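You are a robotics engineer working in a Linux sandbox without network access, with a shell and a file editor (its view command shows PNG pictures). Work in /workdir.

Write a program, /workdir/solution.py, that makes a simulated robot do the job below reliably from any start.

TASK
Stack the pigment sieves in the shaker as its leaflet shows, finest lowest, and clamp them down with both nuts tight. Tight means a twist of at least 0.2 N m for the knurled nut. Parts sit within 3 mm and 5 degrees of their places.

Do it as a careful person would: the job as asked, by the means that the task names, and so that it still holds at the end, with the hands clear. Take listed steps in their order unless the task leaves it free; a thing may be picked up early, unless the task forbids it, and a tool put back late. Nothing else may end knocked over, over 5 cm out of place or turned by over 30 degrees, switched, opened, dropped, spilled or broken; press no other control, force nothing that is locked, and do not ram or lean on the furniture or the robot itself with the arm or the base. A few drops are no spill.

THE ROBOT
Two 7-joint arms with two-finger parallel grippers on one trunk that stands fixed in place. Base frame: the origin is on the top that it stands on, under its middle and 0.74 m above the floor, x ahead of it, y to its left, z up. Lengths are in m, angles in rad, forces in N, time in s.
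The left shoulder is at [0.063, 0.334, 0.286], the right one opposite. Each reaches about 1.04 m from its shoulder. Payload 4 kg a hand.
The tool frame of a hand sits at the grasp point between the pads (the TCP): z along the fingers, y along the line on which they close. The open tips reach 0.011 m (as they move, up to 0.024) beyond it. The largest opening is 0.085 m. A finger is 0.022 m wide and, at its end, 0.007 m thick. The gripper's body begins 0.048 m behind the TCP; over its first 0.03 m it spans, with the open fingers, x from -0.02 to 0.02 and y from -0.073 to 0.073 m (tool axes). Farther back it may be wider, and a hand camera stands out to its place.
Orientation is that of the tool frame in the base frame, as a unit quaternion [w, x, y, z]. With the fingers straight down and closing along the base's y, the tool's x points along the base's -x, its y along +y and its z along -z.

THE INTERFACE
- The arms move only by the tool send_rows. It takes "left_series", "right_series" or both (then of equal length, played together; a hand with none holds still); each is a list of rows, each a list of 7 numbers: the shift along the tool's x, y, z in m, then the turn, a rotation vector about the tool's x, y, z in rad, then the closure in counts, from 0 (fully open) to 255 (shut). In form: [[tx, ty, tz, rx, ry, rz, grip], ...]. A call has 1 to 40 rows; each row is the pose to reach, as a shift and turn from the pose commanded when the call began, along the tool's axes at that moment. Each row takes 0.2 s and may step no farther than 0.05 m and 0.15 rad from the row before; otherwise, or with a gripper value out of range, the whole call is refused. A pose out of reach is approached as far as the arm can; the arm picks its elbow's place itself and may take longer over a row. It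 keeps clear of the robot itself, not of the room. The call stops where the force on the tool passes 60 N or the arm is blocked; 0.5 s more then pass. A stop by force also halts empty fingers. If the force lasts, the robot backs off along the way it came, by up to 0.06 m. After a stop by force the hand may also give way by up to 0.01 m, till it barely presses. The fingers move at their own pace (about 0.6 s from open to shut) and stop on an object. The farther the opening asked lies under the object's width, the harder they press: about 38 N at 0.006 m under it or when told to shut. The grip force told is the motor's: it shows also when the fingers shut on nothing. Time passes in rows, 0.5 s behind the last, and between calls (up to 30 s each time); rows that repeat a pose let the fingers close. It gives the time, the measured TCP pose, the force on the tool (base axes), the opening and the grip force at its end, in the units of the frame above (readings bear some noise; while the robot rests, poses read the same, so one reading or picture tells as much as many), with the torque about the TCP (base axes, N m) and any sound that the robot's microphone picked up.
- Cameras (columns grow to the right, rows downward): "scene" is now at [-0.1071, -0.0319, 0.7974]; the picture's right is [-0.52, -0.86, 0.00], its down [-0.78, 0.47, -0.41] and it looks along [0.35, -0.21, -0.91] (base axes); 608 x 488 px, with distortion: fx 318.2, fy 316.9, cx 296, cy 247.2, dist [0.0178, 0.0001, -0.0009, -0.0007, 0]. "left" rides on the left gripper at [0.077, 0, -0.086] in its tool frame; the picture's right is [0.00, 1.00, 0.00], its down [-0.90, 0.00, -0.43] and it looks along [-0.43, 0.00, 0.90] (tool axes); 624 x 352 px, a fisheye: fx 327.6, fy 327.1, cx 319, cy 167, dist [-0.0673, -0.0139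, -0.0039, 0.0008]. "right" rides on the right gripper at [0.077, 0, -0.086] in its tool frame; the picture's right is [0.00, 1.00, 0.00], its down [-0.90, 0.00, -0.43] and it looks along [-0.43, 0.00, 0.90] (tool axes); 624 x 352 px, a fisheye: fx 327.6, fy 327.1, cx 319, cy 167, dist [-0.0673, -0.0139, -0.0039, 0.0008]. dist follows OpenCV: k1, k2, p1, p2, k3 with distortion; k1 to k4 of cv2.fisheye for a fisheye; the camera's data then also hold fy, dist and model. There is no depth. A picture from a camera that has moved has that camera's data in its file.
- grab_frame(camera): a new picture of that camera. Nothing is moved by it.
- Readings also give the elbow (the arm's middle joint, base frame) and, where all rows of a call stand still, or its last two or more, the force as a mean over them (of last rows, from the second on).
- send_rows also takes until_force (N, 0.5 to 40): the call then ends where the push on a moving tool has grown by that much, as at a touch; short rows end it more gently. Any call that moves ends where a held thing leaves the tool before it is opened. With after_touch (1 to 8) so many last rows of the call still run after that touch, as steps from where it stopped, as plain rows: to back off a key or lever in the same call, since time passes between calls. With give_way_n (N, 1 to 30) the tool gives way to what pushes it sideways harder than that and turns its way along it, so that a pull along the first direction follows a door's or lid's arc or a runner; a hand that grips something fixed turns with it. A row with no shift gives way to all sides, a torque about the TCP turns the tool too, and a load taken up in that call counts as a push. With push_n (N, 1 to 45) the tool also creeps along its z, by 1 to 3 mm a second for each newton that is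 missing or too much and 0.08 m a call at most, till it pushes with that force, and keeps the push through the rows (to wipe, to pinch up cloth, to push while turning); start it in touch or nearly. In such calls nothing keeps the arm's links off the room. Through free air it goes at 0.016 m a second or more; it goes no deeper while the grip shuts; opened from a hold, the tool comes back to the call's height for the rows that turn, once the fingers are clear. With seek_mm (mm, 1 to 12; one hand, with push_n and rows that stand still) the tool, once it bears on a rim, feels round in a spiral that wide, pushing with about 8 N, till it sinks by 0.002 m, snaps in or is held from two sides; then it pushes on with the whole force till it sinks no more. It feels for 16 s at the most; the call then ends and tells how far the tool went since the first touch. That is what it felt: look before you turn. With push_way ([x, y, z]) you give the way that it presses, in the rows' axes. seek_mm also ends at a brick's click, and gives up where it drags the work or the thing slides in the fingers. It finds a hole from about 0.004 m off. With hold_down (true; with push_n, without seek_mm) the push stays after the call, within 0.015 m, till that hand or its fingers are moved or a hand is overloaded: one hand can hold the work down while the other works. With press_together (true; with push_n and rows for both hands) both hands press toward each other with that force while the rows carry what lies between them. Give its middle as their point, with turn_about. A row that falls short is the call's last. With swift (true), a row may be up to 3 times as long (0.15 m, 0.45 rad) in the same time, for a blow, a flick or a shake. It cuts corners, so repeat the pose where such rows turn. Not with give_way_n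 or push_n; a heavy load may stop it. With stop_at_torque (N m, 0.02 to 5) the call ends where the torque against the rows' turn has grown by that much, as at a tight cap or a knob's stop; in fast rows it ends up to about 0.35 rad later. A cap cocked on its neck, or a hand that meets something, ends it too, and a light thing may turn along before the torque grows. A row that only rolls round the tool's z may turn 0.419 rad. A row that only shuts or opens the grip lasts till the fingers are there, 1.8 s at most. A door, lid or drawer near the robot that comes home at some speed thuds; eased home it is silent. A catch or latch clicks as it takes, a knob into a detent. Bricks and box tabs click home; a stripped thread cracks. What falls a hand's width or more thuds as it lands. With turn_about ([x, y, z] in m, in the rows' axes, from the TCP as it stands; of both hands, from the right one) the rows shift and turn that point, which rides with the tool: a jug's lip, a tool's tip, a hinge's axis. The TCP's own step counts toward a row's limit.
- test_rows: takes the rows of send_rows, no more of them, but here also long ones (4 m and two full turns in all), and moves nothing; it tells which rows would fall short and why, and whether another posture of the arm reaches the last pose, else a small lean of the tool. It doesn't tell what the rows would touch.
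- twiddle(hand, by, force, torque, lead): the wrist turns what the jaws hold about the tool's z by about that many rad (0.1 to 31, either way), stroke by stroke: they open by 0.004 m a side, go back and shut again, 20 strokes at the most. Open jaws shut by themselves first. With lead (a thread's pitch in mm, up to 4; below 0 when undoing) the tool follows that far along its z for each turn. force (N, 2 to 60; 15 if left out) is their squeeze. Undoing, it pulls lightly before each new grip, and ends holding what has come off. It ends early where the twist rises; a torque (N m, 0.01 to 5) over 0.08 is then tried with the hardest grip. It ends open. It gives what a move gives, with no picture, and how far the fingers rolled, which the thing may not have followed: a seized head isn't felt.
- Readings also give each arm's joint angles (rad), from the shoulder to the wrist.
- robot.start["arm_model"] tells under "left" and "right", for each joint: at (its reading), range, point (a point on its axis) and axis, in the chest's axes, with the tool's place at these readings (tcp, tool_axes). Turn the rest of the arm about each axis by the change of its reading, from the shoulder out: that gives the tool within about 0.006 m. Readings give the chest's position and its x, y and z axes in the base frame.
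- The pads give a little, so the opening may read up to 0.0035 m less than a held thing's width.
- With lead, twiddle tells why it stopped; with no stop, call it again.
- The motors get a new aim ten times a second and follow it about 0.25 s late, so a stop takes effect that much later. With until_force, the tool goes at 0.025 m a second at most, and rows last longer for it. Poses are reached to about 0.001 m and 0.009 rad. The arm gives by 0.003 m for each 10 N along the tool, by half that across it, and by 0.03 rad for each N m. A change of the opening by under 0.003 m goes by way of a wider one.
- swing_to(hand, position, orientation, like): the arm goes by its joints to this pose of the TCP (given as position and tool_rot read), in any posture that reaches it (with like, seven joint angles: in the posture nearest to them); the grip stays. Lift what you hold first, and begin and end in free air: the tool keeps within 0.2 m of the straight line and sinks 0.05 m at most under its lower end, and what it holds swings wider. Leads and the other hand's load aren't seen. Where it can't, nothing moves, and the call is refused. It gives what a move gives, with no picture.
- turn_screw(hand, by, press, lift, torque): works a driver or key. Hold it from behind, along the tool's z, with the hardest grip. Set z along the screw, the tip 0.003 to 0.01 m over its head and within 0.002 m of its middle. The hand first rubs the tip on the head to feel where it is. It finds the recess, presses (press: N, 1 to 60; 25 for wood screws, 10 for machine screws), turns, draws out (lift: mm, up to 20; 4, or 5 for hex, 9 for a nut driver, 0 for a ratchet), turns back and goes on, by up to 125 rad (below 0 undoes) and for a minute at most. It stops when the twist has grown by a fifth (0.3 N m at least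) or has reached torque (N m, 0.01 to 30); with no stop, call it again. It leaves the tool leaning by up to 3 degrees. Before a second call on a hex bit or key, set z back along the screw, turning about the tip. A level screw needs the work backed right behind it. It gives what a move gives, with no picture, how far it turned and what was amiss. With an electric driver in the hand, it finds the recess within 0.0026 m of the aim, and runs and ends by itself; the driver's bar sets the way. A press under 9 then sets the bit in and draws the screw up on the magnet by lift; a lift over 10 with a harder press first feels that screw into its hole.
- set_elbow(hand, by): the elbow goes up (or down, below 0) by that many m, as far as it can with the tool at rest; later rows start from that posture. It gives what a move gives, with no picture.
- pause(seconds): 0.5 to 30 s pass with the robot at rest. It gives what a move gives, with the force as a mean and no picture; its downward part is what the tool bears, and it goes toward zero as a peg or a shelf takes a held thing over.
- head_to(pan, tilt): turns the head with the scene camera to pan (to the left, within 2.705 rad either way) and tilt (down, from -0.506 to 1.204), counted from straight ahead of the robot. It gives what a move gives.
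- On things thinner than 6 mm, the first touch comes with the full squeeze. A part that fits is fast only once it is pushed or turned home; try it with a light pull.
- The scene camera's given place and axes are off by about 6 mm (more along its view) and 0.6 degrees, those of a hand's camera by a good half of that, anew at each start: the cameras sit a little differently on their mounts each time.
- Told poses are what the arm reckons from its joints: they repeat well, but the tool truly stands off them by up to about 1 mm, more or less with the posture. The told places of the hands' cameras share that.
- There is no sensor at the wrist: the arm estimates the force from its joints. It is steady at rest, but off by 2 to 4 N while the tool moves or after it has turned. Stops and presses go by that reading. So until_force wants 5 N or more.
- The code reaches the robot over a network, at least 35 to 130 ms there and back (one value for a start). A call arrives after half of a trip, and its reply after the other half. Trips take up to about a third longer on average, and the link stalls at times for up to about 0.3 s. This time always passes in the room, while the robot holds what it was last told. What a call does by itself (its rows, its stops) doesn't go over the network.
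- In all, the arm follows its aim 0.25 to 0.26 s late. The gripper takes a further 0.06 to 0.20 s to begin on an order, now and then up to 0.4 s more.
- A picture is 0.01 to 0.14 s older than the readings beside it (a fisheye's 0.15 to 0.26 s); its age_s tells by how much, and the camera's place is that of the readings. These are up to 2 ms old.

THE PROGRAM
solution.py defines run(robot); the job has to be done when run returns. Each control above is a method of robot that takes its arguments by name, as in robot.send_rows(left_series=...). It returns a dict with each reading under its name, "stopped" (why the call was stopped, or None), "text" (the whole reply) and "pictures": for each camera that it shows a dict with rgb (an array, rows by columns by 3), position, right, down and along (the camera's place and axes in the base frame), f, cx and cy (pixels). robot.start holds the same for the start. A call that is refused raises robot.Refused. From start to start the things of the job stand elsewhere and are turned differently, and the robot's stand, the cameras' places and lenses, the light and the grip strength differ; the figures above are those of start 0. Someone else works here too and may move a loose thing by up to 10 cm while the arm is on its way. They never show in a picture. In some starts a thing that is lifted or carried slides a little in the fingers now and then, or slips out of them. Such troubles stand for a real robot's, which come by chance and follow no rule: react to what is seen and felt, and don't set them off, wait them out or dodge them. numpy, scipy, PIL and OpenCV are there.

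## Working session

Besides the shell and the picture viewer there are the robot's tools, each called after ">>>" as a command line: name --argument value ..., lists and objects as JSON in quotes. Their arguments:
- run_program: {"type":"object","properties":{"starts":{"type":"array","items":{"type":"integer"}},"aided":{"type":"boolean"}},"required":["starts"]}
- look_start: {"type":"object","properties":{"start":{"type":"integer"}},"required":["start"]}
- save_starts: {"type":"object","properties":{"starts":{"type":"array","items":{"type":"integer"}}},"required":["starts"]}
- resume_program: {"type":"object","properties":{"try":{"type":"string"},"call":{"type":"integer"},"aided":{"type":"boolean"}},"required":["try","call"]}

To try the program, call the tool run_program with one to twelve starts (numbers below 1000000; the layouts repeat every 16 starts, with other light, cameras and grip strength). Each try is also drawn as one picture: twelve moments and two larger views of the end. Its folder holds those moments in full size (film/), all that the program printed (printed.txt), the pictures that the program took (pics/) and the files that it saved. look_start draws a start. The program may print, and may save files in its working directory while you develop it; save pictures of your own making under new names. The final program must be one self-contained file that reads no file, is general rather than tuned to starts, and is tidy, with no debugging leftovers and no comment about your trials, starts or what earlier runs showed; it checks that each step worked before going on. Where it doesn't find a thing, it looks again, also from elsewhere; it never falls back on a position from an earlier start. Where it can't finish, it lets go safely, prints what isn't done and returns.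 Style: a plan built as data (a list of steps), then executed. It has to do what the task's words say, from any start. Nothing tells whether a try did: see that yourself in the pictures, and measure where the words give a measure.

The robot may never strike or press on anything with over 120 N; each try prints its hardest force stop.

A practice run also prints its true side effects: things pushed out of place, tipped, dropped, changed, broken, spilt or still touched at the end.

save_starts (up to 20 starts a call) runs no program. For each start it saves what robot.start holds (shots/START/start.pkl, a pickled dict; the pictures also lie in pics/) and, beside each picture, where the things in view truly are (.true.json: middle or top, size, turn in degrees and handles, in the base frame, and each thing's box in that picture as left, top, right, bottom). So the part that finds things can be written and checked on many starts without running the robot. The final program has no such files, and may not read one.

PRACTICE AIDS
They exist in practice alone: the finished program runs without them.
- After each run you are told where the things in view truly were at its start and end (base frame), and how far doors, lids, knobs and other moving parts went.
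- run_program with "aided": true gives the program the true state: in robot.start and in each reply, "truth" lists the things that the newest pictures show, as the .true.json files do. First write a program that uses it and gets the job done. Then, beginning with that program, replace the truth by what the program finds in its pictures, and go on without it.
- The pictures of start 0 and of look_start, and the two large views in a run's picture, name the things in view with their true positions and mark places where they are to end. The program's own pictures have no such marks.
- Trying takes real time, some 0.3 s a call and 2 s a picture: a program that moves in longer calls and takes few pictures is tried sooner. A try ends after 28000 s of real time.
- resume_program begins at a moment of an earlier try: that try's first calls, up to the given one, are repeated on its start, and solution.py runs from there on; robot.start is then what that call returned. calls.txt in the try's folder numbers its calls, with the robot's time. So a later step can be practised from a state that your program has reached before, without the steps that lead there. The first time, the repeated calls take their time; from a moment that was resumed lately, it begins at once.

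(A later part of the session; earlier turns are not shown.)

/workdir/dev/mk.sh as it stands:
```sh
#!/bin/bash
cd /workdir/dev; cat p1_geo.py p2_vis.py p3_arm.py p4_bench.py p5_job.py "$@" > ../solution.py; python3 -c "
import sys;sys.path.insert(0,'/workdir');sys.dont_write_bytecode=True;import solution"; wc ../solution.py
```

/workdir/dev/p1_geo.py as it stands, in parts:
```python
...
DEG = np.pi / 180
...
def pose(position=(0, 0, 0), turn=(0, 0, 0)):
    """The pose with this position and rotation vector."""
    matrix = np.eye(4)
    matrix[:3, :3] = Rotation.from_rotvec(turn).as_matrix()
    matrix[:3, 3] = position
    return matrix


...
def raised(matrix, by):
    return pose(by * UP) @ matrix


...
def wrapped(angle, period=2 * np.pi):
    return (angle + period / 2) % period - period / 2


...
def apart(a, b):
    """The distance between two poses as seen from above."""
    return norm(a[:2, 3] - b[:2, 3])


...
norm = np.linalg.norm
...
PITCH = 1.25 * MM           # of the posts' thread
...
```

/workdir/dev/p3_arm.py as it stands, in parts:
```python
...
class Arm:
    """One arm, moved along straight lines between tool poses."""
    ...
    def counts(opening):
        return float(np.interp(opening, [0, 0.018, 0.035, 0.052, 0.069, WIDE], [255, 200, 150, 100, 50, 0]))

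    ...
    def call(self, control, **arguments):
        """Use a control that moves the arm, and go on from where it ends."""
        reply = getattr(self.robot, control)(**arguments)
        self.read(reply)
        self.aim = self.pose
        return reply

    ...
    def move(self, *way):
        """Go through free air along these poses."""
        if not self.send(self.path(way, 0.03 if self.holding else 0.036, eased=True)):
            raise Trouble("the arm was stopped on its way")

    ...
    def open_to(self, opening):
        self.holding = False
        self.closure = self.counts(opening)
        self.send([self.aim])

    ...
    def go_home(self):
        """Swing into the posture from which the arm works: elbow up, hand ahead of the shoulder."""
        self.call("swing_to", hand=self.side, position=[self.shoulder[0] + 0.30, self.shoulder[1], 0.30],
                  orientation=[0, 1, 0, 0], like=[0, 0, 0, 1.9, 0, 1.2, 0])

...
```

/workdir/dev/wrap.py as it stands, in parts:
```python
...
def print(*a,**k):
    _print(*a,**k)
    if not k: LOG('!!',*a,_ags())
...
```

```bash
cd /workdir/dev && cat p2_vis.py; cat tw.py lg.sh ev.py st.py ed.py; ls ../runs
```

```text
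# ---------------------------------------------------------------------------------- seeing

class Camera:
    """What is learnt about the hand's camera: how it sits on its mount, and its colour balance."""

    def __init__(self):
        self.mount = None       # its pose in a frame at the TCP that has the camera's told axes
        self.gains = None

    def balanced(self, rgb, fingers):
        """The picture with the colour cast taken out; the black fingers serve as the grey card."""
        rgb = rgb.astype(np.float32) / 255
        if self.gains is None:
            level = cv2.GaussianBlur(rgb.sum(2), (0, 0), 2)[fingers]
            low, high = np.percentile(level, [10, 40])
            grey = rgb[fingers][(level >= low) & (level <= high)].mean(0)
            light = ((grey + 0.055) / 1.055) ** 2.4
            self.gains = ((light.mean() / light) ** (1 / 2.4)).astype(np.float32)
        return (rgb + 0.055) * self.gains


class View:
    """A picture of the hand's fisheye camera, with the geometry to measure in it."""

    def __init__(self, picture, hand, opening, camera):
        self.picture, self.hand, self.camera = picture, hand, camera
        axes = np.column_stack([picture["right"], picture["down"], picture["along"]])
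        self.told = pose(hand[:3, 3], Rotation.from_matrix(axes).as_rotvec())
        if camera.mount is None:
            camera.mount = pose(apply(inverse(self.told), picture["position"]))
        self.size = picture["rgb"].shape[:2]
        self.fingers = [apply(hand, solid.corners()) for solid in finger_solids(opening)]
        rgb = camera.balanced(picture["rgb"], self.covered(self.fingers))
        self.logs = np.log(cv2.GaussianBlur(rgb, (0, 0), 0.6))
        self.measures = {}

    @property
    def eye(self):
        return self.told @ self.camera.mount

    def measure(self, colour):
        if colour not in self.measures:
            self.measures[colour] = COLOURS[colour][0](*np.moveaxis(self.logs, 2, 0))
        return self.measures[colour]

    def project(self, points, eye=None):
        local = apply(inverse(self.eye if eye is None else eye), points)
        radius = np.hypot(local[..., 0], local[..., 1]) + 1e-12
        angle = np.minimum(np.arctan2(radius, local[..., 2]), 1.4)
        scale = angle * np.polyval([*self.picture["dist"][::-1], 1], angle ** 2) / radius
        focal = np.array([self.picture["f"], self.picture["fy"]])
        return local[..., :2] * scale[..., None] * focal + [self.picture["cx"], self.picture["cy"]]

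    def hull(self, points, spacing=3.0):
        """Points along the outline of a convex body, about `spacing` pixels apart."""
        local = apply(inverse(self.eye), points)
        flat = local[:, :2] / np.maximum(local[:, 2:], 0.005)
        loop = points[cv2.convexHull(1000 * flat.astype(np.float32), returnPoints=False).ravel()]
        loop = np.vstack([loop, loop[:1]])
        run = np.r_[0, np.cumsum(norm(np.diff(self.project(loop), axis=0), axis=1))]
        steps = np.linspace(0, run[-1], int(np.clip(run[-1] / spacing, 16, 200)), endpoint=False)
        return np.column_stack([np.interp(steps, run, loop[:, i]) for i in range(3)])

    def covered(self, bodies, margin=0):
        """A mask of the pixels that these convex bodies cover."""
        mask = np.zeros(self.size, np.uint8)
        for points in bodies:
            cv2.fillPoly(mask, [np.round(self.project(self.hull(points))).astype(np.int32)], 1)
        return cv2.dilate(mask, np.ones((2 * margin + 1,) * 2, np.uint8)) > 0

    def clear(self, bodies=()):
        """A mask of the pixels in which neither the fingers nor these bodies are in the way."""
        rows, columns = np.indices(self.size)
        mask = np.hypot(columns - self.picture["cx"], rows - self.picture["cy"]) < 0.92 * self.picture["f"]
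        mask[:3] = mask[-3:] = mask[:, :3] = mask[:, -3:] = False
        return (mask & ~self.covered([*self.fingers, *bodies], 3)).astype(np.float32)


def sample(image, pixels):
    """The image's values at these (column, row) places; 0 outside it."""
    grid = pixels.astype(np.float32).reshape(-1, pixels.shape[-2], 2)
    values = cv2.remap(image, grid, None, cv2.INTER_LINEAR)
    return values.reshape(pixels.shape[:-1] + image.shape[2:])


# The visible share of an edge: points in the part's frame, their pixels, and their normals away from the colour.
Trace = namedtuple("Trace", "number colour points pixels normals share")


def traces(view, shape, place, clear):
    """The visible edges of a shape at this pose."""
    found = []
    for number, (form, colour, solids) in enumerate(shape.edges):
        ends = [apply(place, solids[0].loop(solids[0].z1)), apply(place, solids[-1].loop(solids[-1].z0))]
        near, far = sorted(ends, key=lambda loop: norm(loop.mean(0) - view.eye[:3, 3]))
        whole = apply(place, np.vstack([solid.corners() for solid in solids]))
        points = view.hull(whole if form == "hull" else near)
        pixels = view.project(points)
        along = np.roll(pixels, -1, 0) - np.roll(pixels, 1, 0)
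        normals = along[:, ::-1] * [1, -1] / (norm(along, axis=1, keepdims=True) + 1e-9)
        keep = sample(clear, pixels) > 0.99
        if form == "window":
            beyond = view.project(view.hull(far)).astype(np.float32)
            keep &= [cv2.pointPolygonTest(beyond, tuple(pixel), False) > 0 for pixel in pixels]
            normals = -normals
        points = apply(inverse(place), points)
        found.append(Trace(number, colour, points[keep], pixels[keep], normals[keep], keep.mean()))
    return found


def edge_strength(view, trace, pixels, reach):
    """From 0 to 1 for each point: how clearly the colour ends there."""
    image, step = view.measure(trace.colour), reach * trace.normals
    drop = sample(image, pixels - step) - sample(image, pixels + step)
    return np.tanh(np.maximum(drop, 0) / COLOURS[trace.colour][1] / 2)


def sweep(view, shape, place, changes, clear, reach=1.5):
    """Of the poses `change @ place`, the one whose edges are clearest."""
    places = np.asarray(changes) @ place
    scores = np.zeros(len(places))
    for trace in traces(view, shape, place, clear):
        if len(trace.points):
            points = trace.points @ places[:, :3, :3].transpose(0, 2, 1) + places[:, None, :3, 3]
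            pixels = view.project(points)
            seen = sample(clear, pixels)
            scores += (seen * edge_strength(view, trace, pixels, reach) + 0.25 * (1 - seen)).sum(1)
    return places[scores.argmax()]


def shifts(first, second, counts=(8, 8)):
    """Poses that shift over a grid with these two steps."""
    i, j = np.mgrid[-counts[0]:counts[0] + 1, -counts[1]:counts[1] + 1].reshape(2, -1, 1)
    changes = np.tile(np.eye(4), (len(i), 1, 1))
    changes[:, :3, 3] = i * np.asarray(first) + j * np.asarray(second)
    return changes


def edge_offsets(view, trace, reach):
    """How many pixels beyond each point the edge in the picture lies, and how clear it is."""
    steps = np.arange(-reach - 1.5, reach + 1.6, 0.5)
    across = trace.pixels[:, None] + steps[:, None] * trace.normals[:, None]
    along = (trace.normals[:, ::-1] * [1, -1])[:, None]
    profile = np.mean([sample(view.measure(trace.colour), across + k * along) for k in (-1, 0, 1)], 0)
    drop, steps = profile[:, :-4] - profile[:, 4:], steps[3:-3]
    before, middle, after = drop[:, :-2], drop[:, 1:-1], drop[:, 2:]
    peaks = np.where((middle > before) & (middle >= after), middle, 0)
    best = np.arange(len(peaks)), (peaks * np.exp(-0.5 * (steps / reach) ** 2)).argmax(1)
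    bend = np.maximum(2 * middle[best] - before[best] - after[best], 1e-6)
    offsets = steps[best[1]] + np.clip(0.25 * (after[best] - before[best]) / bend, -0.25, 0.25)
    return offsets, np.clip(3 * peaks[best] / COLOURS[trace.colour][1] - 0.5, 0, 1)


class Target:
    """A shape whose pose is sought. It may be off its first guess by about `slack`: three shifts
    and three turns in `frame`. `sights` are views, each with the mask in which it can be seen."""

    def __init__(self, shape, guess, slack, sights, frame=None):
        self.shape, self.guess, self.sights = shape, guess, sights
        self.frame = pose(guess[:3, 3]) if frame is None else frame
        self.slack = np.r_[slack, 0.3, 0.3]     # the last two: pixels by which blur swells each edge
        self.change = np.zeros(8)

    def place(self, extra=0):
        change = self.change + extra
        return self.frame @ pose(change[:3], change[3:6]) @ inverse(self.frame) @ self.guess

    def edges(self, reach):
        for view, clear in self.sights:
            for trace in traces(view, self.shape, self.place(), clear):
                if len(trace.points):
                    offsets, weights = edge_offsets(view, trace, reach)
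                    yield view, trace, offsets - self.change[6 + trace.number], weights

    def agreement(self):
        """The share of the expected edges that the pictures do show, all sides counting alike."""
        edges = list(self.edges(3))
        if sum(trace.share for _, trace, _, _ in edges) < (0.1 if self.shape is SHAKER else 0.3):
            return 0.0
        shown = np.concatenate([weights * (np.abs(offsets) < 1.3) for _, _, offsets, weights in edges])
        normals = np.vstack([trace.normals for _, trace, _, _ in edges])
        sides = np.round(bearing(normals.T) / (45 * DEG)).astype(int) % 8
        return np.average(shown, weights=1 / np.maximum(np.bincount(sides)[sides], 10))


def fit(targets, reaches=(5, 3, 2, 2), camera=None):
    """Move the targets until their edges lie on those in the pictures; with `camera`, its mount too."""
    mount_slack = np.repeat([4 * MM, 0.5 * DEG], 3) if camera else np.zeros(6)
    slack = np.concatenate([target.slack for target in targets] + [mount_slack])
    nudge = 1e-5
    for reach in reaches:
        rows, misses, trust = [], [], []
        for index, target in enumerate(targets):
            place = target.place()
            nudged = [target.place(step) for step in nudge * np.eye(8)[:6]]
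            for view, trace, offsets, weights in target.edges(reach):
                def slope(pixels):
                    return ((pixels - trace.pixels) * trace.normals).sum(1) / nudge

                block = np.zeros((len(slack), len(offsets)))
                block[8 * index:8 * index + 6] = [slope(view.project(apply(p, trace.points))) for p in nudged]
                block[8 * index + 6 + trace.number] = 1
                if camera:
                    eyes = [view.eye @ pose(step[:3], step[3:]) for step in nudge * np.eye(6)]
                    block[-6:] = [slope(view.project(apply(place, trace.points), eye)) for eye in eyes]
                rows.append(block.T * slack)
                misses.append(offsets)
                in_shadow = apply(place, trace.points)[:, 2] < BOARD_Z + 4 * MM
                trust.append(weights * np.where(in_shadow, 0.1, 1))
        if not rows:
            return
        rows, misses, trust = np.vstack(rows), np.concatenate(misses), np.concatenate(trust)
        so_far = np.concatenate([target.change for target in targets] + [np.zeros(6)]) / np.maximum(slack, 1e-9)
        step = np.zeros(len(slack))
        for spread in np.geomspace(reach, 0.25 * reach, 5):
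            weighted = rows.T * trust / (1 + ((misses - rows @ step) / spread) ** 2) ** 2
            step = np.linalg.solve(weighted @ rows + np.eye(len(slack)), weighted @ misses - so_far)
        step *= slack
        for index, target in enumerate(targets):
            target.change += step[8 * index:8 * index + 8]
            target.change[6:] = np.clip(target.change[6:], -1.2, 1.2)
        if camera:
            camera.mount = camera.mount @ pose(step[-6:-3], step[-3:])


def proposals(view, shape, stances, middle, radius, clear, count):
    """The likeliest poses of a shape within `radius` of `middle`, from a map of the table.

    A stance is a pose at x = y = 0: one way in which the shape may rest.
    """
    cell = 2 * MM
    ticks = np.arange(-radius - 0.1, radius + 0.1, cell)
    x, y = np.meshgrid(middle[0] + ticks, middle[1] + ticks)
    colour, solid = shape.edges[0].colour, shape.solids[0]
    top = apply(stances[0], solid.corners())[:, 2].max()
    pixels = view.project(np.stack([x, y, np.full_like(x, top)], -1))
    seen = cv2.erode(sample(clear, pixels), np.ones((5, 5)))
    slopes = np.array(np.gradient(cv2.GaussianBlur(sample(view.measure(colour), pixels), (0, 0), 1.2)))
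    slopes *= seen / (norm(slopes, axis=0) + COLOURS[colour][1] / 4)
    scores = []
    for stance in stances:
        outline = apply(stance, solid.corners())[:, :2] / cell
        half = int(np.abs(outline).max()) + 5
        patch = np.zeros((2 * half + 1,) * 2, np.float32)
        cv2.fillConvexPoly(patch, cv2.convexHull(np.round(16 * (outline + half)).astype(np.int32)), 1, shift=4)
        wanted = np.array(np.gradient(cv2.GaussianBlur(patch, (0, 0), 1)))
        wanted /= norm(wanted, axis=0).sum()
        scores.append(sum(cv2.filter2D(s, -1, w) for s, w in zip(slopes, wanted)))
    which, score = np.argmax(scores, 0), np.max(scores, 0)
    score[np.hypot(x - middle[0], y - middle[1]) > radius] = 0
    peaks = np.argwhere((score == cv2.dilate(score, np.ones((13, 13)))) & (score > 0.12))
    peaks = sorted(map(tuple, peaks), key=lambda peak: -score[peak])[:count]
    return [pose([x[peak], y[peak], 0]) @ stances[which[peak]] for peak in peaks]


SLIDING = np.r_[10 * MM, 10 * MM, 0, 0, 0, 8 * DEG]
FREE = np.r_[8 * MM, 8 * MM, 8 * MM, 8 * DEG, 8 * DEG, 8 * DEG]


def pads_target(view):
    return Target(PADS, view.hand, np.zeros(6), [(view, np.ones(view.size, np.float32))])


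def align_with_pads(view):
    """Shift the camera's mount until the open fingers show where they are."""
    pads = pads_target(view)
    right, down, along = view.eye[:3, :3].T
    grid = [pose(depth * along) @ shifts(0.7 * MM * right, 0.7 * MM * down, (20, 20)) for depth in np.arange(-5, 6) * 3 * MM]
    seen = sweep(view, PADS, view.hand, np.vstack(grid), pads.sights[0][1], 2)
    view.camera.mount = inverse(view.told) @ view.hand @ inverse(seen) @ view.eye
    pads = Target(PADS, view.hand, FREE * [1, 1, 1, 0, 0, 0], pads.sights)
    fit([pads])
    view.camera.mount = inverse(view.told) @ view.hand @ inverse(pads.place()) @ view.eye


def true_to_colour(view, shape, place, clear):
    """Whether what lies within the outline has the shape's colour."""
    trace = traces(view, shape, place, clear)[0]
    if not len(trace.points):
        return False
    inside, outside = (sample(view.logs, trace.pixels + reach * trace.normals) for reach in (-2, 2))
    purity = {colour: np.percentile(COLOURS[colour][0](*inside.T), 80) for colour in PURITY}
    if trace.colour in PURITY:
        return max(purity, key=purity.get) == trace.colour and purity[trace.colour] > PURITY[trace.colour]
    return np.median(np.ptp(inside, axis=1)) < 0.18 and np.median(np.ptp(outside, axis=1)) < 0.45


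def spot(view, shape, stances, middle, radius, clear):
    """The poses at which a picture seems to show the shape."""
    grid = shifts([2 * MM, 0, 0], [0, 2 * MM, 0], (11, 11))
    for place in proposals(view, shape, stances, middle, radius, clear, 8 if shape is NUT else 4):
        target = Target(shape, sweep(view, shape, place, grid, clear, 2.5), SLIDING, [(view, clear)])
        fit([target], (7, 4, 3, 2))
        if target.agreement() > 0.25 and true_to_colour(view, shape, target.place(), clear):
            yield target.place()


def measure(shape, guess, sights):
    """The pose near `guess` that suits the pictures, with its agreement.

    The shape keeps the height and tilt of the guess unless the pictures clearly tell otherwise.
    """
    spin = [1, 1, 1, 1, 1, shape in (SHAKER, BAR) or abs(guess[2, 2]) < 0.5]
    level = Target(shape, guess, SLIDING * spin, sights)
    fit([level], (7, 4, 3, 2))
    agreement = level.agreement()
    if shape is not SHAKER and agreement < 0.88:
        free = Target(shape, level.place(), FREE * spin, sights)
        fit([free], (9, 7, 5, 4, 3, 2))
        rise = shape.heights(free.place()) - shape.heights(level.place())
        if free.agreement() > agreement + 0.12 and rise.max() > 4 * MM:
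            return free.agreement(), free.place()
    return agreement, level.place()


def label_turn(shape, place, sights):
    """The turn from a sieve's front to the middle of its white label, or 0 if that is not seen."""
    angles = np.arange(360) * DEG
    outward = np.column_stack([np.sin(angles), -np.cos(angles), 0 * angles]) @ place[:3, :3].T
    band = np.array([apply(place, z * UP) + WALL.r * outward for z in (0.018, 0.022, 0.026)])
    colour, paleness = shape.edges[0].colour, np.zeros(360)
    for view, clear in sights:
        outline = traces(view, shape, place, clear)[0]
        if outline.share > 0.5:
            full = np.percentile(sample(view.measure(colour), outline.pixels - 2 * outline.normals), 70)
            to_eye = view.eye[:3, 3] - band
            facing = np.maximum((to_eye * outward).sum(2) / norm(to_eye, axis=2) - 0.25, 0)
            pixels = view.project(band)
            pale = np.clip(0.5 - sample(view.measure(colour), pixels) / full, -0.3, 0.3)
            paleness += (facing * sample(clear, pixels) * pale).mean(0)
    scores = sum(np.roll(paleness, shift) for shift in range(-30, 31))
    return angles[scores.argmax()] if scores.max() > 0.3 else 0.0
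import sys,re
for d in sys.argv[1:]:
    out=[];last={};pend=None
    for l in open(d+'/log.txt'):
        if 'PIC' in l:
            for m in re.finditer(r'nut\[2\d\d,(-\d+),(1[78]\d)\]y(-?\d+)t(\d+)',l):
                k='AB'[int(m[1])>-330]
                if k not in last: out.append(f'({k}0={m[3]})')
                last[k]=m[3]
            if pend: out[-1]+=f'>{last.get(pend)}';pend=None
        if ' twidd ' in l:
            y=float(re.search(r'p=\[\S+?,(\S+?),',l)[1]);a=re.search(r'twidd \[(\S+), \S+, (\S+),',l);r=re.search(r'q=\S+ (\S+) ?(.*)',l);pend='AB'[y>-330]
            out.append(f"{pend}{'' if float(a[2])<.1 else '!'}{float(r[1]):.1f}{'' if 'torque asked' in r[2] else '~'+r[2][:30]}")
    print(d[-7:],*out)
#!/bin/bash
# compact log: lg.sh DIR
sed -E 's/ q=\[[^]]*\]//; s/stopped in row ([0-9]+) \(right hand\): the force on the tool changed.*/TOUCH\1/; s/stopped in row [0-9]+ \(right hand\): //; s/; the commanded.*//; s/ send_//; s/-0,/0,/g;s/,-?0.0\]/]/g;s/,0,0,0\]/]/g' /workdir/runs/$1/log.txt
import sys,re,subprocess
for d in sys.argv[1:]:
    L=subprocess.run(['./lg.sh',d.rstrip('/').split('/')[-1]],capture_output=True,text=True).stdout.splitlines();print('=====',d[-10:])
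    for i,l in enumerate(L):
        if l.startswith('!! Could'):
            prev=[x for x in L[:i] if x.startswith('#') and 'PIC' not in x][-1]
            pics=' '.join(x.split('PIC')[1] for x in L[i:i+22] if 'PIC' in x)
            pics=re.sub(r' (basket|tube|yoke|nozzle|leaflet|cap|knob)\S+','',pics)
            f=[x.strip() for x in L[i:i+40] if x.startswith('  find')][:2]
            print(l[13:].split(' (')[0][:70],'|',' '.join(prev.split()[:1]),re.search(r'p=\S+',prev)[0],re.search(r'op=.*',prev)[0][:22],'|',' '.join(pics.split()[:2]),'|',*[re.sub(r'find [a-z0-9 ]+','',x) for x in f])
import sys,re,subprocess,numpy as np,collections
S=collections.defaultdict(list);K=collections.Counter();A=collections.defaultdict(list);SL=[]
for d in sys.argv[1:]:
    L=subprocess.run(['./lg.sh',d.rstrip('/').split('/')[-1]],capture_output=True,text=True).stdout.splitlines();cur=None
    for i,l in enumerate(L):
        if l.startswith('== grasp'): cur=l[9:l.index('[')].strip();g0=None
        if not cur: continue
        if '[4, 6, 3,' in l: K[cur]+=1
        m=re.match(r'  confirm shaker (\w+) \[(\S+?),(\S+?),.*?y(\S+?)t.*a=(\S+)',l)
        if m: S[cur].append([float(m[2])-271,float(m[3])+330,float(m[4])-90,float(m[5])])
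        elif l.startswith('  confirm') and 'True' in l: A['c '+cur].append(float(re.search(r'a=(\S+)',l)[1]))
        if l.startswith('  grip'):
            A['g '+cur].append(float(re.findall(r'a=(\S+)',l)[-1]));g=l.split()[1]
            if g!=g0 and not re.search(r',(37|36|24|27)\.0\].*t180',g): SL.append(f'{d[-2:]}:{cur[:5]}:{g}')
            g0=g
np.set_printoptions(precision=2,suppress=True)
for k in S: a=np.array(S[k]);print(k,'seeks',K[k],'base mean',a.mean(0)[:3],'sd',a.std(0)[:3],'min a',a[:,3].min(),'confirm',np.percentile(A['c '+k],[0,50]),'grip',np.percentile(A['g '+k],[0,50]))
print(*SL)
def sub(f,a,b):
    f='/workdir/dev/'+f;s=open(f).read();assert s.count(a)==1,(f,a,s.count(a));open(f,'w').write(s.replace(a,b))
002_start0
003_start0
004_start0
005_start0
006_start0
007_start0
008_start0
011_start19
011_start25
011_start27
011_start39
011_start42
011_start43
011_start49
011_start58
012_start19
012_start27
012_start39
012_start4
012_start43
012_start60
013_start58
014_start58
015_start1
015_start19
015_start2
015_start25
015_start27
015_start3
015_start39
015_start42
015_start43
015_start49
015_start5
015_start6
016_start10
016_start11
016_start12
016_start13
016_start14
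016_start7
016_start8
016_start9
017_start11
018_start11
019_start11
020_start11
021_start11
022_start11
```

```bash
cd /workdir/dev && python3 tw.py ../runs/016_*; for i in 17 18 19 20 21 22; do echo == $i; cat ../runs/0${i}_start11/log.txt | cut -c1-200 | head -60; done
```

```text
start10 (A0=-113) A14.0~>165 A13.6~>95 (B0=-46) B14.0~>-130 B13.6~>171 A10.1>-139 B7.8>72 A!3.0>71 B!2.5>-73 A!0.0>65 B!0.0>-73
start11 (A0=-90) A14.0~>-172 A13.6~>129 (B0=-91) B14.0~>-173 B13.6~>129 A10.5>-133 B6.9>75 A!2.8>87 B!3.4>-89 A!0.7>87 B!6.8~>-89 A!3.2>83 B!2.3>-89 A!4.5>80 B!5.8>-89 A!0.7>79 B!0.4>-89 A!8.0~>75 B!2.7>-89 A!3.0>72 B!0.4>-89 A!3.0>70 B!6.8~>-89 A!7.2~>66 B!3.4>-89 A!3.2>64 B!3.7>-89 A!0.0>64 B!2.7>-85 A!0.0>63 B!0.4>-89
start12 (A0=-93) A14.0~>-175 A13.6~>129 (B0=-90) B14.0~>-172 B13.6~>141 A10.5>-135 B7.0>94 A!2.5>117 B!2.6>-73 A!3.2>97 B!0.0>-73 A!0.2>95 B!0.0>-73
start13 (A0=-112) A14.0~>166 A13.6~>96 (B0=-90) B14.0~>-172 B13.6~>131 A10.5>-153 B8.7>-11 A!3.2>60 B!2.7>-85 A!0.0>59 B!0.2>-85
start14 (A0=-67) A14.0~>-150 A13.6~>141 (B0=-90) B14.0~>-173 B13.6~>126 A10.1>-96 B6.9>67 A!3.2>104 B!2.7>-98 A!0.0>102 B!0.5>-98
_start7 (A0=-90) A14.0~>-172 A13.6~>127 (B0=-88) B14.0~>-167 B13.6~>140 A11.0>-157 B6.3>139 A!2.5>47 B!3.5>-47 A!0.4>48 B!0.7>-58 A!0.3>48 B!0.6>-59 A!0.4>46 B!0.0>-59
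_start8 (A0=-23) A14.0~>-105 A13.6~>-175 (B0=-23) B14.0~>-104 B13.6~
_start9 (A0=-90) A14.0~>-172 A13.6~>128 (B0=-89) B14.0~>-172 B13.6~>128 A10.5>-130 B7.3>57 A!3.2>64 B!2.7>-98 A!0.0>64 B!0.5>-98
== 17
== 18
== 19
B -0.5 gf 0.8 op 0.0245 T mv/rest -0.01 -0.01 bias 0.16 moved 0.0 yaw 75.0 
B 0.3 gf 0.0 op 0.0241 T mv/rest -0.02 -0.02 bias 0.12 moved 5.0 yaw 70.0 
B 1 gf 20.1 op 0.0234 T mv/rest 0.10 0.08 bias 0.06 moved 32.0 yaw 38.0 
B 2 gf 6.9 op 0.0234 T mv/rest 0.12 0.12 bias 0.05 moved 43.0 yaw -5.0 
B 2 gf 11.3 op 0.0255 T mv/rest 0.10 0.09 bias 0.06 moved 25.0 yaw -30.0 
B 3.5 gf 12.8 op 0.0252 T mv/rest 0.14 0.09 bias 0.13 moved 54.0 yaw -84.0 
B 3.5 gf 11.6 op 0.0248 T mv/rest 0.14 0.07 bias 0.07 moved 5.0 yaw -89.0 
B 23 gf 20.8 op 0.0248 T mv/rest 0.31 0.26 bias 0.17 moved 0.0 yaw -89.0 
A -0.5 gf 0.0 op 0.0245 T mv/rest 0.00 0.00 bias 0.06 moved 2.0 yaw -135.0 
A 0.3 gf 1.1 op 0.0245 T mv/rest 0.00 0.00 bias 0.08 moved 1.0 yaw -136.0 
A 1 gf 3.6 op 0.0245 T mv/rest 0.05 0.05 bias 0.07 moved 0.0 yaw -136.0 
A 2 gf 8.8 op 0.0245 T mv/rest 0.06 0.02 bias 0.01 moved 0.0 yaw -136.0 
A 3.5 gf 11.5 op 0.0245 T mv/rest 0.20 0.05 bias -0.04 moved 1.0 yaw -137.0 
A 23 gf 21.1 op 0.0234 T mv/rest 0.25 0.17 bias 0.13 moved 48.0 yaw 175.0 
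A 23 gf 20.4 op 0.0241 T mv/rest 0.30 0.19 bias 0.09 moved 42.0 yaw 133.0 
A 23 gf 21.0 op 0.0241 T mv/rest 0.30 0.25 bias -0.08 moved 1.0 yaw 132.0 
== 20
A -2 op 0.0248 T -0.06 moved -116.0 {'A': -73.0, 'B': -166} [0.271, -0.39, 0.177] [0.17, 0.185] [([0.271, -0.331, 0.166], [0.162, 0.17])] []
A -2 op 0.0255 T -0.03 moved -115.0 {'A': -188.0, 'B': -166} [0.271, -0.39, 0.178] [0.17, 0.185] [([0.271, -0.331, 0.166], [0.162, 0.17])] []
B 1 op 0.0255 T -0.01 moved 57.0 {'A': -188.0, 'B': -109.0} [0.271, -0.27, 0.177] [0.17, 0.185] [([0.271, -0.33, 0.166], [0.162, 0.17])] []
A 1 op 0.0234 T 0.00 moved 58.0 {'A': -130.0, 'B': -109.0} [0.271, -0.39, 0.177] [0.17, 0.185] [([0.271, -0.331, 0.166], [0.162, 0.17])] []
B 1 op 0.0252 T 0.05 moved 57.0 {'A': -130.0, 'B': -52.0} [0.272, -0.27, 0.177] [0.17, 0.185] [([0.271, -0.331, 0.166], [0.162, 0.17])] []
A 1 op 0.0234 T 0.08 moved 47.0 {'A': -83.0, 'B': -52.0} [0.271, -0.39, 0.177] [0.17, 0.185] [([0.271, -0.331, 0.166], [0.162, 0.17])] []
B 1 op 0.0248 T 0.25 moved 50.0 {'A': -83.0, 'B': -2.0} [0.272, -0.27, 0.177] [0.169, 0.184] [([0.271, -0.33, 0.166], [0.161, 0.17])] []
A 1 op 0.0234 T 0.14 moved 45.0 {'A': -38.0, 'B': -2.0} [0.271, -0.39, 0.177] [0.17, 0.185] [([0.271, -0.33, 0.166], [0.161, 0.17])] []
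B 1 op 0.0248 T 0.27 moved 0.0 {'A': -38.0, 'B': -2.0} [0.272, -0.27, 0.177] [0.169, 0.184] [([0.271, -0.33, 0.166], [0.161, 0.17])] []
A 1 op 0.0234 T 0.02 moved 45.0 {'A': 7.0, 'B': -2.0} [0.271, -0.39, 0.177] [0.169, 0.184] [([0.271, -0.331, 0.165], [0.161, 0.169])] []
B 1 op 0.0245 T 0.38 moved 0.0 {'A': 7.0, 'B': -2.0} [0.272, -0.27, 0.177] [0.169, 0.184] [([0.271, -0.33, 0.165], [0.161, 0.169])] []
A 1 op 0.0234 T 0.08 moved 44.0 {'A': 51.0, 'B': -2.0} [0.271, -0.39, 0.177] [0.169, 0.184] [([0.271, -0.331, 0.165], [0.161, 0.17])] []
B 1 op 0.0248 T 0.33 moved 0.0 {'A': 51.0, 'B': -2.0} [0.272, -0.27, 0.177] [0.169, 0.184] [([0.271, -0.331, 0.165], [0.161, 0.17])] []
A 1 op 0.0255 T 0.12 moved 25.0 {'A': 76.0, 'B': -2.0} [0.272, -0.39, 0.177] [0.169, 0.184] [([0.271, -0.331, 0.165], [0.161, 0.17])] []
B 1 op 0.0248 T 0.25 moved 0.0 {'A': 76.0, 'B': -2.0} [0.272, -0.27, 0.177] [0.169, 0.184] [([0.271, -0.33, 0.165], [0.161, 0.17])] []
A 1 op 0.0255 T 0.16 moved 0.0 {'A': 76.0, 'B': -2.0} [0.272, -0.39, 0.177] [0.169, 0.184] [([0.271, -0.33, 0.165], [0.161, 0.17])] []
== 21
B -2.5 op 0.0248 T -0.04 moved -144.0 {'A': 43, 'B': -310.0} [0.271, -0.27, 0.178] [0.17, 0.186] [([0.271, -0.331, 0.166], [0.161, 0.171])] ]
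B -2.5 op 0.0234 T -0.06 moved -144.0 {'A': 43, 'B': -454.0} [0.271, -0.27, 0.179] [0.171, 0.186] [([0.271, -0.331, 0.166], [0.161, 0.171])] ]
B -2.5 op 0.0234 T -0.02 moved -137.0 {'A': 43, 'B': -591.0} [0.271, -0.27, 0.179] [0.171, 0.186] [([0.271, -0.331, 0.166], [0.161, 0.172])] ]
B -2.5 op 0.0234 T -0.01 moved -135.0 {'A': 43, 'B': -726.0} [0.271, -0.27, 0.179] [0.172, 0.187] [([0.271, -0.331, 0.166], [0.161, 0.172])] ]
A 2 op 0.0252 T 0.15 moved 113.0 {'A': 156.0, 'B': -726.0} [0.271, -0.391, 0.176] [0.169, 0.184] [([0.271, -0.331, 0.166], [0.16, 0.172])] ]
A 2 op 0.0241 T 0.27 moved 56.0 {'A': 212.0, 'B': -726.0} [0.271, -0.392, 0.176] [0.169, 0.184] [([0.27, -0.333, 0.166], [0.16, 0.172])] ]
A 2 op 0.0234 T 0.21 moved 2.0 {'A': 214.0, 'B': -726.0} [0.268, -0.391, 0.176] [0.169, 0.184] [([0.269, -0.332, 0.166], [0.16, 0.172])] ]
A 2 op 0.0 T -0.01 moved -1.0 {'A': 213.0, 'B': -726.0} [0.252, -0.39, 0.176] [0.169, 0.184] [([0.26, -0.332, 0.166], [0.16, 0.172])] ]
== 22
A -2.4 gf 21.4 op 0.0234 T -0.01 moved -135.0 -92.0 -166 0.17 [([0.162, 0.17], 89.0)] 
A -2.4 gf 21.1 op 0.0234 T 0.04 moved -135.0 -227.0 -166 0.17 [([0.162, 0.17], 89.0)] 
A -2.4 gf 20.2 op 0.0234 T 0.03 moved -135.0 -362.0 -166 0.171 [([0.162, 0.17], 89.0)] 
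A -2.4 gf 20.5 op 0.0234 T 0.00 moved -134.0 -496.0 -166 0.171 [([0.162, 0.17], 89.0)] 
A -2.4 gf 21.0 op 0.0234 T -0.02 moved -136.0 -632.0 -166 0.172 [([0.162, 0.17], 89.0)] 
B -2.4 gf 20.8 op 0.0252 T -0.03 moved -139.0 -632.0 -305.0 0.17 [([0.162, 0.17], 89.0)] 
B -2.4 gf 21.3 op 0.0241 T 0.03 moved -146.0 -632.0 -451.0 0.171 [([0.162, 0.17], 89.0)] 
B 2.4 gf 20.7 op 0.0234 T 0.04 moved 137.0 -632.0 -314.0 0.171 [([0.162, 0.17], 89.0)] 
B 2.4 gf 21.0 op 0.0234 T 0.00 moved 135.0 -632.0 -179.0 0.17 [([0.162, 0.17], 89.0)] 
B 2.4 gf 20.8 op 0.0234 T -0.02 moved 135.0 -632.0 -44.0 0.17 [([0.161, 0.172], 90.0)] 
B 2.4 gf 20.7 op 0.0234 T 0.07 moved 135.0 -632.0 91.0 0.169 [([0.161, 0.172], 91.0)] 
B 2.4 gf 20.2 op 0.0245 T 0.22 moved 127.0 -632.0 218.0 0.169 [([0.16, 0.172], 91.0)] 
B 2.4 gf 20.8 op 0.0245 T 0.27 moved 1.0 -632.0 219.0 0.169 [([0.16, 0.172], 91.0)] 
B -1 gf 7.6 op 0.0245 T 0.02 moved -6.0 -632.0 213.0 0.169 [([0.16, 0.172], 90.0)] 
B -1 gf 10.8 op 0.0252 T 0.01 moved -8.0 -632.0 205.0 0.169 [([0.16, 0.172], 90.0)] 
B -1 gf 10.7 op 0.0241 T -0.02 moved -29.0 -632.0 176.0 0.169 [([0.16, 0.172], 90.0)] 
B -2.4 gf 21.0 op 0.0234 T -0.02 moved -133.0 -632.0 43.0 0.169 [([0.161, 0.172], 90.0)] 
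B -2.4 gf 20.3 op 0.0234 T 0.02 moved -136.0 -632.0 -93.0 0.17 [([0.162, 0.171], 90.0)] 
B -2.4 gf 20.8 op 0.0234 T -0.04 moved -134.0 -632.0 -227.0 0.17 [([0.162, 0.17], 90.0)] 
B -2.4 gf 20.8 op 0.0234 T 0.03 moved -135.0 -632.0 -362.0 0.171 [([0.162, 0.17], 90.0)] 
B -2.4 gf 20.8 op 0.0234 T 0.02 moved -136.0 -632.0 -498.0 0.171 [([0.162, 0.17], 90.0)] 
B -2.4 gf 20.5 op 0.0234 T -0.02 moved -135.0 -632.0 -633.0 0.172 [([0.162, 0.17], 90.0)] 
B -2.4 gf 20.9 op 0.0234 T -0.02 moved -134.0 -632.0 -767.0 0.172 [([0.162, 0.17], 90.0)] 
A 2.4 gf 20.6 op 0.0234 T -0.09 moved 138.0 -494.0 -767.0 0.171 [([0.162, 0.17], 90.0)] 
A 2.4 gf 20.5 op 0.0234 T 0.02 moved 136.0 -358.0 -767.0 0.171 [([0.162, 0.17], 90.0)] 
A 2.4 gf 20.4 op 0.0234 T 0.01 moved 135.0 -223.0 -767.0 0.17 [([0.162, 0.17], 90.0)] 
A 2.4 gf 21.2 op 0.0234 T 0.02 moved 134.0 -89.0 -767.0 0.17 [([0.161, 0.171], 91.0)] 
A 2.4 gf 21.0 op 0.0234 T 0.07 moved 135.0 46.0 -767.0 0.169 [([0.161, 0.172], 91.0)] 
A 2.4 gf 21.0 op 0.0234 T 0.14 moved 134.0 180.0 -767.0 0.169 [([0.16, 0.172], 91.0)] 
A 2.4 gf 20.7 op 0.0241 T -0.10 moved 49.0 229.0 -767.0 0.169 [([0.16, 0.172], 91.0)] 
A 2.4 gf 20.3 op 0.0241 T -0.15 moved 0.0 229.0 -767.0 0.169 [([0.16, 0.172], 91.0)] 
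A -1 gf 4.1 op 0.0234 T 0.01 moved -10.0 219.0 -767.0 0.169 [([0.16, 0.172], 90.0)] 
A -1 gf 10.4 op 0.0245 T 0.00 moved -6.0 213.0 -767.0 0.169 [([0.16, 0.172], 90.0)] 
A -1 gf 10.1 op 0.0234 T -0.17 moved -38.0 175.0 -767.0 0.169 [([0.16, 0.172], 90.0)] cat: ../runs/017_start11/log.txt: No such file or directory
cat: ../runs/018_start11/log.txt: No such file or directory
```

```bash
cd /workdir/dev && cat > x_tq.py <<'EOF'
def run(robot):
    arm=Arm(robot,'right');A=raised(arm.pose,.0005);P=dict(A=A,B=pose([0,.12,0])@A)
    out=open('log.txt','w');Y=dict(A=-133,B=75);D=dict(A=43,B=-166)
    def goto(T):
        if arm.opening<.033: arm.open_to(.036)
        if apart(T,arm.aim)>.02: arm.move(raised(arm.aim,.1));arm.go_home();arm.move(raised(T,.03),T)
        else: arm.move(T)
    def note(n,a,*more):
        t=robot.grab_frame(camera='right')['truth'];x=[x for x in t if x['name']=='knurled nut' and abs(x['centre'][1]-arm.pose[1,3])<.02][0]
        m=a/DEG-120+wrapped(Y[n]-x['yaw']-a/DEG+120,360) if a>4 else wrapped(Y[n]-x['yaw']-a/DEG/2,360)+a/DEG/2
        Y[n]=x['yaw'];D[n]+=round(m)
        print(n,a,*more,'moved',round(m),*D.values(),[(b['foot_top_z'],b['yaw']) for b in t if b['name']=='clamp bar'],
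              *[f"{round(b['centre'][0]*1e3)-271},{round(b['centre'][1]*1e3)+330}" for b in sorted(t,key=lambda b:b.get('centre',[0,0,0])[2]) if 'centre' in b and norm(np.array(b['centre'][:2])-[.271,-.33])<.01],file=out,flush=True)
        return m
    def stroke(n,a,k=1):
        for _ in range(k):
            goto(P[n]@pose(turn=[0,0,-a/2]))
            arm.open_to(0);N=int(abs(a)/(.14 if a>0 else .4))+1
            r=arm.call('send_rows',right_series=[[0,0,0,0,0,a*k/N,arm.closure] for k in range(1,N+1)])
            arm.closure=arm.counts(.036);o=arm.call('send_rows',right_series=[[0]*6+[arm.closure]])
            m=note(n,a,'op',r['right_opening'],'T %.2f'%(r['right_torque'][2]-o['right_torque'][2]))
        return m
    def tw(n,by,tq):
        goto(raised(P[n],(43-D[n])/360*PITCH))
        r=arm.call('twiddle',hand='right',by=by,force=15,torque=tq,lead=1.25)
        note(n,r['fingers rolled'],'TW',tq,r['stopped'],r['time_s'])
        return r
    def back(n,to):
        while D[n]>to+20: stroke(n,max(-2.6,(to-D[n])*DEG))
    back('A',-450);back('B',-450)
    r=tw('A',16,.3);print(r['text']);tw('A',3,.3);stroke('A',1.2)
    tw('B',16,.3);tw('B',3,.3);stroke('B',1.2)
    r=tw('A',2,.5);print(r['text']);tw('A',3,.25)
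    tw('B',2,.5);tw('B',3,.25)
EOF
./mk.sh x_tq.py
```

```text
 1248  7194 60688 ../solution.py
```

>>> resume_program --try "016_start11" --call 268 --aided true

```text
start 11: the program ran to its end; ended at 1088 s after 74 calls; force stops 0; side effects: none; picture: runs/023_start11/film.png
truly, at the start (base frame, m): catch pan middle [0.206, -0.085, 0.026], turned 90.0 degrees; test sieve middle [0.321, -0.575, 0.026], turned 112.0 degrees; test sieve middle [0.261, -0.19, 0.026], turned 77.0 degrees; test sieve middle [0.241, -0.475, 0.026], turned 103.0 degrees; test sieve middle [0.336, -0.09, 0.026], turned 68.0 degrees; sieve cover middle [0.201, -0.575, 0.026], turned 90.0 degrees; clamp bar middle [0.416, -0.33, 0.023], turned 90.0 degrees; knurled nut middle [0.391, -0.474, 0.017], turned -90.0 degrees; knurled nut middle [0.391, -0.186, 0.017], turned -90.0 degrees; sieve shaker base middle [0.271, -0.33, 0.094], turned 90.0 degrees; sieve board middle [0.301, -0.33, 0.01], turned 90.0 degrees; painting t-shirt middle [0.312, -0.774, 0.038], its own corners (two of the hem, then the upper outer ends) [[0.32, -0.854, 0.006], [0.308, -0.782, 0.005], [0.41, -0.725, 0.005], [0.236, -0.829, 0.005]], the middle of its top edge [0.336, -0.687, 0.012], 20% lying open; empty paint tube middle [0.211, 0.098, 0.045], turned 90.0 degrees; basket middle [0.321, -0.778, 0.035], turned 0.0 degrees; brass nozzle middle [0.211, 0.158, 0.029], turned 90.0 degrees
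truly, at the end (base frame, m): catch pan middle [0.272, -0.331, 0.037], turned 90.0 degrees; test sieve middle [0.272, -0.33, 0.063], turned 90.0 degrees; test sieve middle [0.272, -0.331, 0.089], turned 90.0 degrees; test sieve middle [0.272, -0.331, 0.115], turned 90.0 degrees; test sieve middle [0.272, -0.331, 0.141], turned 90.0 degrees; sieve cover middle [0.272, -0.331, 0.168], turned 90.0 degrees; clamp bar middle [0.272, -0.331, 0.165], turned 90.0 degrees; knurled nut middle [0.271, -0.39, 0.176], turned 102.0 degrees; knurled nut middle [0.272, -0.27, 0.177], turned -62.0 degrees; sieve shaker base middle [0.271, -0.33, 0.094], turned 90.0 degrees; sieve board middle [0.301, -0.33, 0.01], turned 90.0 degrees; leaflet middle [-0.12, -0.286, 0.133], turned 93.0 degrees; empty paint tube middle [0.211, 0.098, 0.045], turned 90.0 degrees; brass nozzle middle [0.211, 0.158, 0.029], turned 90.0 degrees; brass screw cap middle [0.206, 0.44, 0.008], turned -90.0 degrees; palm knob middle [0.211, 0.51, 0.012], turned -90.0 degrees
time_s: 909.0
left_position: [0.4228, 0.3343, 0.3603]
left_tool_rot: [0.0, 0.0, 1.0, 0.0]
left_contact_force: [0.2, 0.1, -0.8]
left_mean force: [0.22, 0.2, -0.86]
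left_torque: [-0.23, -0.1, -0.1]
left_opening: 0.0851
left_gripper_force: 0.0
left_joint angles: [-0.508, 0.157, -0.585, 1.543, 0.087, 1.466, 3.061]
left_elbow: [0.112, 0.366, 0.7022]
right_position: [0.2707, -0.3902, 0.1977]
right_tool_rot: [-0.003, 0.809, -0.587, -0.006]
right_contact_force: [0.6, 0.4, 0.8]
right_mean force: [0.63, 0.6, 0.79]
right_torque: [-0.3, 0.07, 0.06]
right_opening: 0.0392
right_gripper_force: 0.1
right_joint angles: [-0.159, -0.056, 0.133, 2.311, -0.005, 0.895, -0.958]
right_elbow: [0.0372, -0.3321, 0.706]
chest position: [-0.0, -0.0001, 0.2858]
chest axes: [[1.0, 0.0, 0.0], [0.0, 1.0, 0.0], [0.0, 0.0, 1.0]]
head pan, tilt: [-0.6, 0.911]
fingers rolled: 9.669
strokes: 6
stopped: it turns too hard, or the strokes slip, at about 0.21 N m
time_s: 1038.1
left_position: [0.4228, 0.3343, 0.3603]
left_tool_rot: [0.0, 0.0, 1.0, 0.0]
left_contact_force: [0.7, -1.1, -1.7]
left_mean force: [0.71, -1.15, -1.82]
left_torque: [0.09, -0.06, 0.02]
left_opening: 0.0851
left_gripper_force: 0.0
left_joint angles: [-0.508, 0.157, -0.585, 1.543, 0.087, 1.466, 3.061]
left_elbow: [0.112, 0.366, 0.7022]
right_position: [0.2709, -0.3896, 0.1981]
right_tool_rot: [0.0, -0.537, 0.844, -0.003]
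right_contact_force: [0.5, -0.1, 1.1]
right_mean force: [0.26, -0.16, 1.11]
right_torque: [-0.07, 0.06, 0.19]
right_opening: 0.0374
right_gripper_force: 0.1
right_joint angles: [-0.22, -0.065, 0.052, 2.318, 0.009, 0.883, -1.742]
right_elbow: [0.0331, -0.329, 0.7061]
chest position: [-0.0, -0.0001, 0.2858]
chest axes: [[1.0, 0.0, 0.0], [0.0, 1.0, 0.0], [0.0, 0.0, 1.0]]
head pan, tilt: [-0.6, 0.911]
fingers rolled: 2.007
strokes: 2
```

```bash
cd /workdir/dev && cat ../runs/023_start11/log.txt; grep -h twidd ../runs/016_start11/log.txt ../runs/016_start9/log.txt | sed -E 's/ p=\S+ F=\S+//; s/ q=\S+//' | cut -c1-170; grep -h "gripper_force" ../runs/016_start9/calls.txt | head -3; head -5 ../runs/016_start9/calls.txt
```

```text
A -2.6 op 0.0234 T 0.00 moved -140 -97 -166 [([0.162, 0.17], 89.0)] 0,-1 0,-1 0,-1 0,0 0,-1 0,-1 0,-1 0,-1
A -2.6 op 0.0234 T -0.04 moved -135 -232 -166 [([0.162, 0.17], 89.0)] 0,-1 0,-1 0,-1 0,0 0,-1 0,-1 0,0 0,-1
A -2.6 op 0.0234 T -0.02 moved -134 -366 -166 [([0.162, 0.17], 89.0)] 0,-1 0,-1 0,-1 0,0 0,-1 0,-1 0,0 0,-1
A -1.4660765716752369 op 0.0255 T 0.00 moved -84 -450 -166 [([0.162, 0.17], 89.0)] 0,-1 0,-1 0,-1 0,0 0,-1 0,-1 0,0 0,-1
B -2.6 op 0.0234 T -0.07 moved -157 -450 -323 [([0.162, 0.17], 89.0)] 0,-1 0,-1 0,-1 0,0 0,-1 0,-1 0,0 0,-1
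B -2.2165681500327987 op 0.0234 T -0.06 moved -124 -450 -447 [([0.162, 0.17], 89.0)] 0,-1 0,0 0,-1 0,0 0,-1 0,-1 0,0 0,-1
A 9.669 TW 0.3 it turns too hard, or the strokes slip, at about 0.21 N m 909.0 moved 589 139 -447 [([0.161, 0.171], 90.0)] 0,0 1,0 0,-1 0,0 0,-1 0,-2 1,-1 0,-2
A 3.002 TW 0.3 None 931.7 moved 28 167 -447 [([0.161, 0.171], 90.0)] 0,0 1,0 0,-1 0,0 0,-1 0,-2 1,-1 0,-2
A 1.2 op 0.0255 T 0.13 moved 1 168 -447 [([0.161, 0.171], 90.0)] 0,0 1,0 0,-1 0,0 0,-1 0,-2 1,-1 0,-2
B 5.69 TW 0.3 it turns too hard, or the strokes slip, at about 0.25 N m 999.4 moved 35 168 -412 [([0.161, 0.17], 90.0)] 1,-1 1,0 1,-1 0,0 1,-1 1,-1 1,-1 1,-1
B 0.89 TW 0.3 the twist at the wrist rose to the torque asked for 1015.8 moved 23 168 -389 [([0.161, 0.17], 90.0)] 1,-1 1,0 1,-1 0,0 1,-1 1,-1 1,-1 1,-1
B 1.2 op 0.0245 T -0.02 moved 0 168 -389 [([0.161, 0.17], 90.0)] 1,-1 1,0 1,-1 0,0 1,-1 1,-1 1,-1 1,-1
A 2.007 TW 0.5 None 1038.1 moved 0 168 -389 [([0.161, 0.17], 90.0)] 1,-1 1,0 1,-1 0,0 1,-1 1,-1 1,-1 1,-1
A 0.192 TW 0.25 the twist at the wrist rose to the torque asked for 1055.1 moved 0 168 -389 [([0.161, 0.17], 90.0)] 1,-1 1,0 1,-1 0,0 1,-1 1,-1 1,-1 1,-1
B 2.007 TW 0.5 None 1068.2 moved 0 168 -389 [([0.161, 0.17], 90.0)] 1,-1 1,0 1,-1 0,0 1,-1 1,-1 1,-1 1,-1
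B 0.855 TW 0.25 the twist at the wrist rose to the torque asked for 1088.0 moved 0 168 -389 [([0.161, 0.17], 90.0)] 1,-1 1,0 1,-1 0,0 1,-1 1,-1 1,-1 1,-1
#198 t=400.6 twidd [14, 15, 0.07, 1.25] op=38.8 13.998 
#205 t=471.3 twidd [np.float64(13.648015351590386), 15, 0.07, 1.25] op=38.1 13.648 
#237 t=573.2 twidd [14, 15, 0.07, 1.25] op=38.8 13.998 
#244 t=643.5 twidd [np.float64(13.648015351590248), 15, 0.07, 1.25] op=38.1 13.648 
#255 t=714.8 twidd [14, 15, 0.07, 1.25] op=39.2 10.542 the twist at the wrist rose to the torque asked for
#262 t=771.9 twidd [14, 15, 0.07, 1.25] op=39.2 6.859 the twist at the wrist rose to the torque asked for
#269 t=801.0 twidd [8, 15, 0.3, 1.25] op=39.2 2.758 the twist at the wrist rose to the torque asked for
#276 t=841.4 twidd [8, 15, 0.3, 1.25] op=38.1 3.351 the twist at the wrist rose to the torque asked for
#283 t=863.6 twidd [8, 15, 0.3, 1.25] op=39.2 0.663 the twist at the wrist rose to the torque asked for
#290 t=938.2 twidd [8, 15, 0.3, 1.25] op=38.5 6.772 
#297 t=982.7 twidd [8, 15, 0.3, 1.25] op=39.2 3.211 the twist at the wrist rose to the torque asked for
#304 t=1025.3 twidd [8, 15, 0.3, 1.25] op=39.2 2.339 the twist at the wrist rose to the torque asked for
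#311 t=1073.3 twidd [8, 15, 0.3, 1.25] op=39.2 4.503 the twist at the wrist rose to the torque asked for
#318 t=1145.0 twidd [8, 15, 0.3, 1.25] op=38.5 5.777 the twist at the wrist rose to the torque asked for
#326 t=1168.6 twidd [8, 15, 0.3, 1.25] op=38.1 0.663 the twist at the wrist rose to the torque asked for
#333 t=1189.9 twidd [8, 15, 0.3, 1.25] op=39.2 0.384 the twist at the wrist rose to the torque asked for
#340 t=1253.5 twidd [8, 15, 0.3, 1.25] op=38.8 7.994 
#347 t=1307.2 twidd [8, 15, 0.3, 1.25] op=38.5 2.688 the twist at the wrist rose to the torque asked for
#354 t=1351.9 twidd [8, 15, 0.3, 1.25] op=37.1 2.967 the twist at the wrist rose to the torque asked for
#361 t=1372.6 twidd [8, 15, 0.3, 1.25] op=38.5 0.367 the twist at the wrist rose to the torque asked for
#368 t=1418.2 twidd [8, 15, 0.3, 1.25] op=37.1 2.967 the twist at the wrist rose to the torque asked for
#375 t=1492.4 twidd [8, 15, 0.3, 1.25] op=39.2 6.754 
#383 t=1568.3 twidd [8, 15, 0.3, 1.25] op=36.4 7.226 
#390 t=1622.1 twidd [8, 15, 0.3, 1.25] op=38.5 3.421 the twist at the wrist rose to the torque asked for
#397 t=1673.3 twidd [8, 15, 0.3, 1.25] op=36.7 3.194 the twist at the wrist rose to the torque asked for
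#404 t=1719.2 twidd [8, 15, 0.3, 1.25] op=39.2 3.7 the twist at the wrist rose to the torque asked for
#411 t=1739.1 twidd [8, 15, 0.3, 1.25] op=36.0 0.035 the twist at the wrist rose to the torque asked for
#418 t=1790.5 twidd [8, 15, 0.3, 1.25] op=39.2 2.688 the twist at the wrist rose to the torque asked for
#425 t=1810.1 twidd [8, 15, 0.3, 1.25] op=37.1 0.035 the twist at the wrist rose to the torque asked for
#432 t=1830.8 twidd [8, 15, 0.3, 1.25] op=38.5 0.367 the twist at the wrist rose to the torque asked for
#198 t=405.0 twidd [14, 15, 0.07, 1.25] op=38.4 13.998 
#205 t=475.7 twidd [np.float64(13.648015351590248), 15, 0.07, 1.25] op=37.9 13.648 
#237 t=579.4 twidd [14, 15, 0.07, 1.25] op=38.4 13.998 
#244 t=649.9 twidd [np.float64(13.648015351590248), 15, 0.07, 1.25] op=37.9 13.648 
#255 t=721.8 twidd [14, 15, 0.07, 1.25] op=37.9 10.524 the twist at the wrist rose to the torque asked for
#262 t=779.3 twidd [14, 15, 0.07, 1.25] op=37.6 7.313 the twist at the wrist rose to the torque asked for
#269 t=816.4 twidd [8, 15, 0.3, 1.25] op=37.9 3.176 the twist at the wrist rose to the torque asked for
#276 t=852.0 twidd [8, 15, 0.3, 1.25] op=37.9 2.653 the twist at the wrist rose to the torque asked for
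#283 t=872.3 twidd [8, 15, 0.3, 1.25] op=36.0 0.035 the twist at the wrist rose to the torque asked for
#290 t=893.8 twidd [8, 15, 0.3, 1.25] op=37.9 0.506 the twist at the wrist rose to the torque asked for
1 4.3 s send_rows
2 5.3 s send_rows
3 13.0 s swing_to
4 13.8 s send_rows
5 14.6 s send_rows
```

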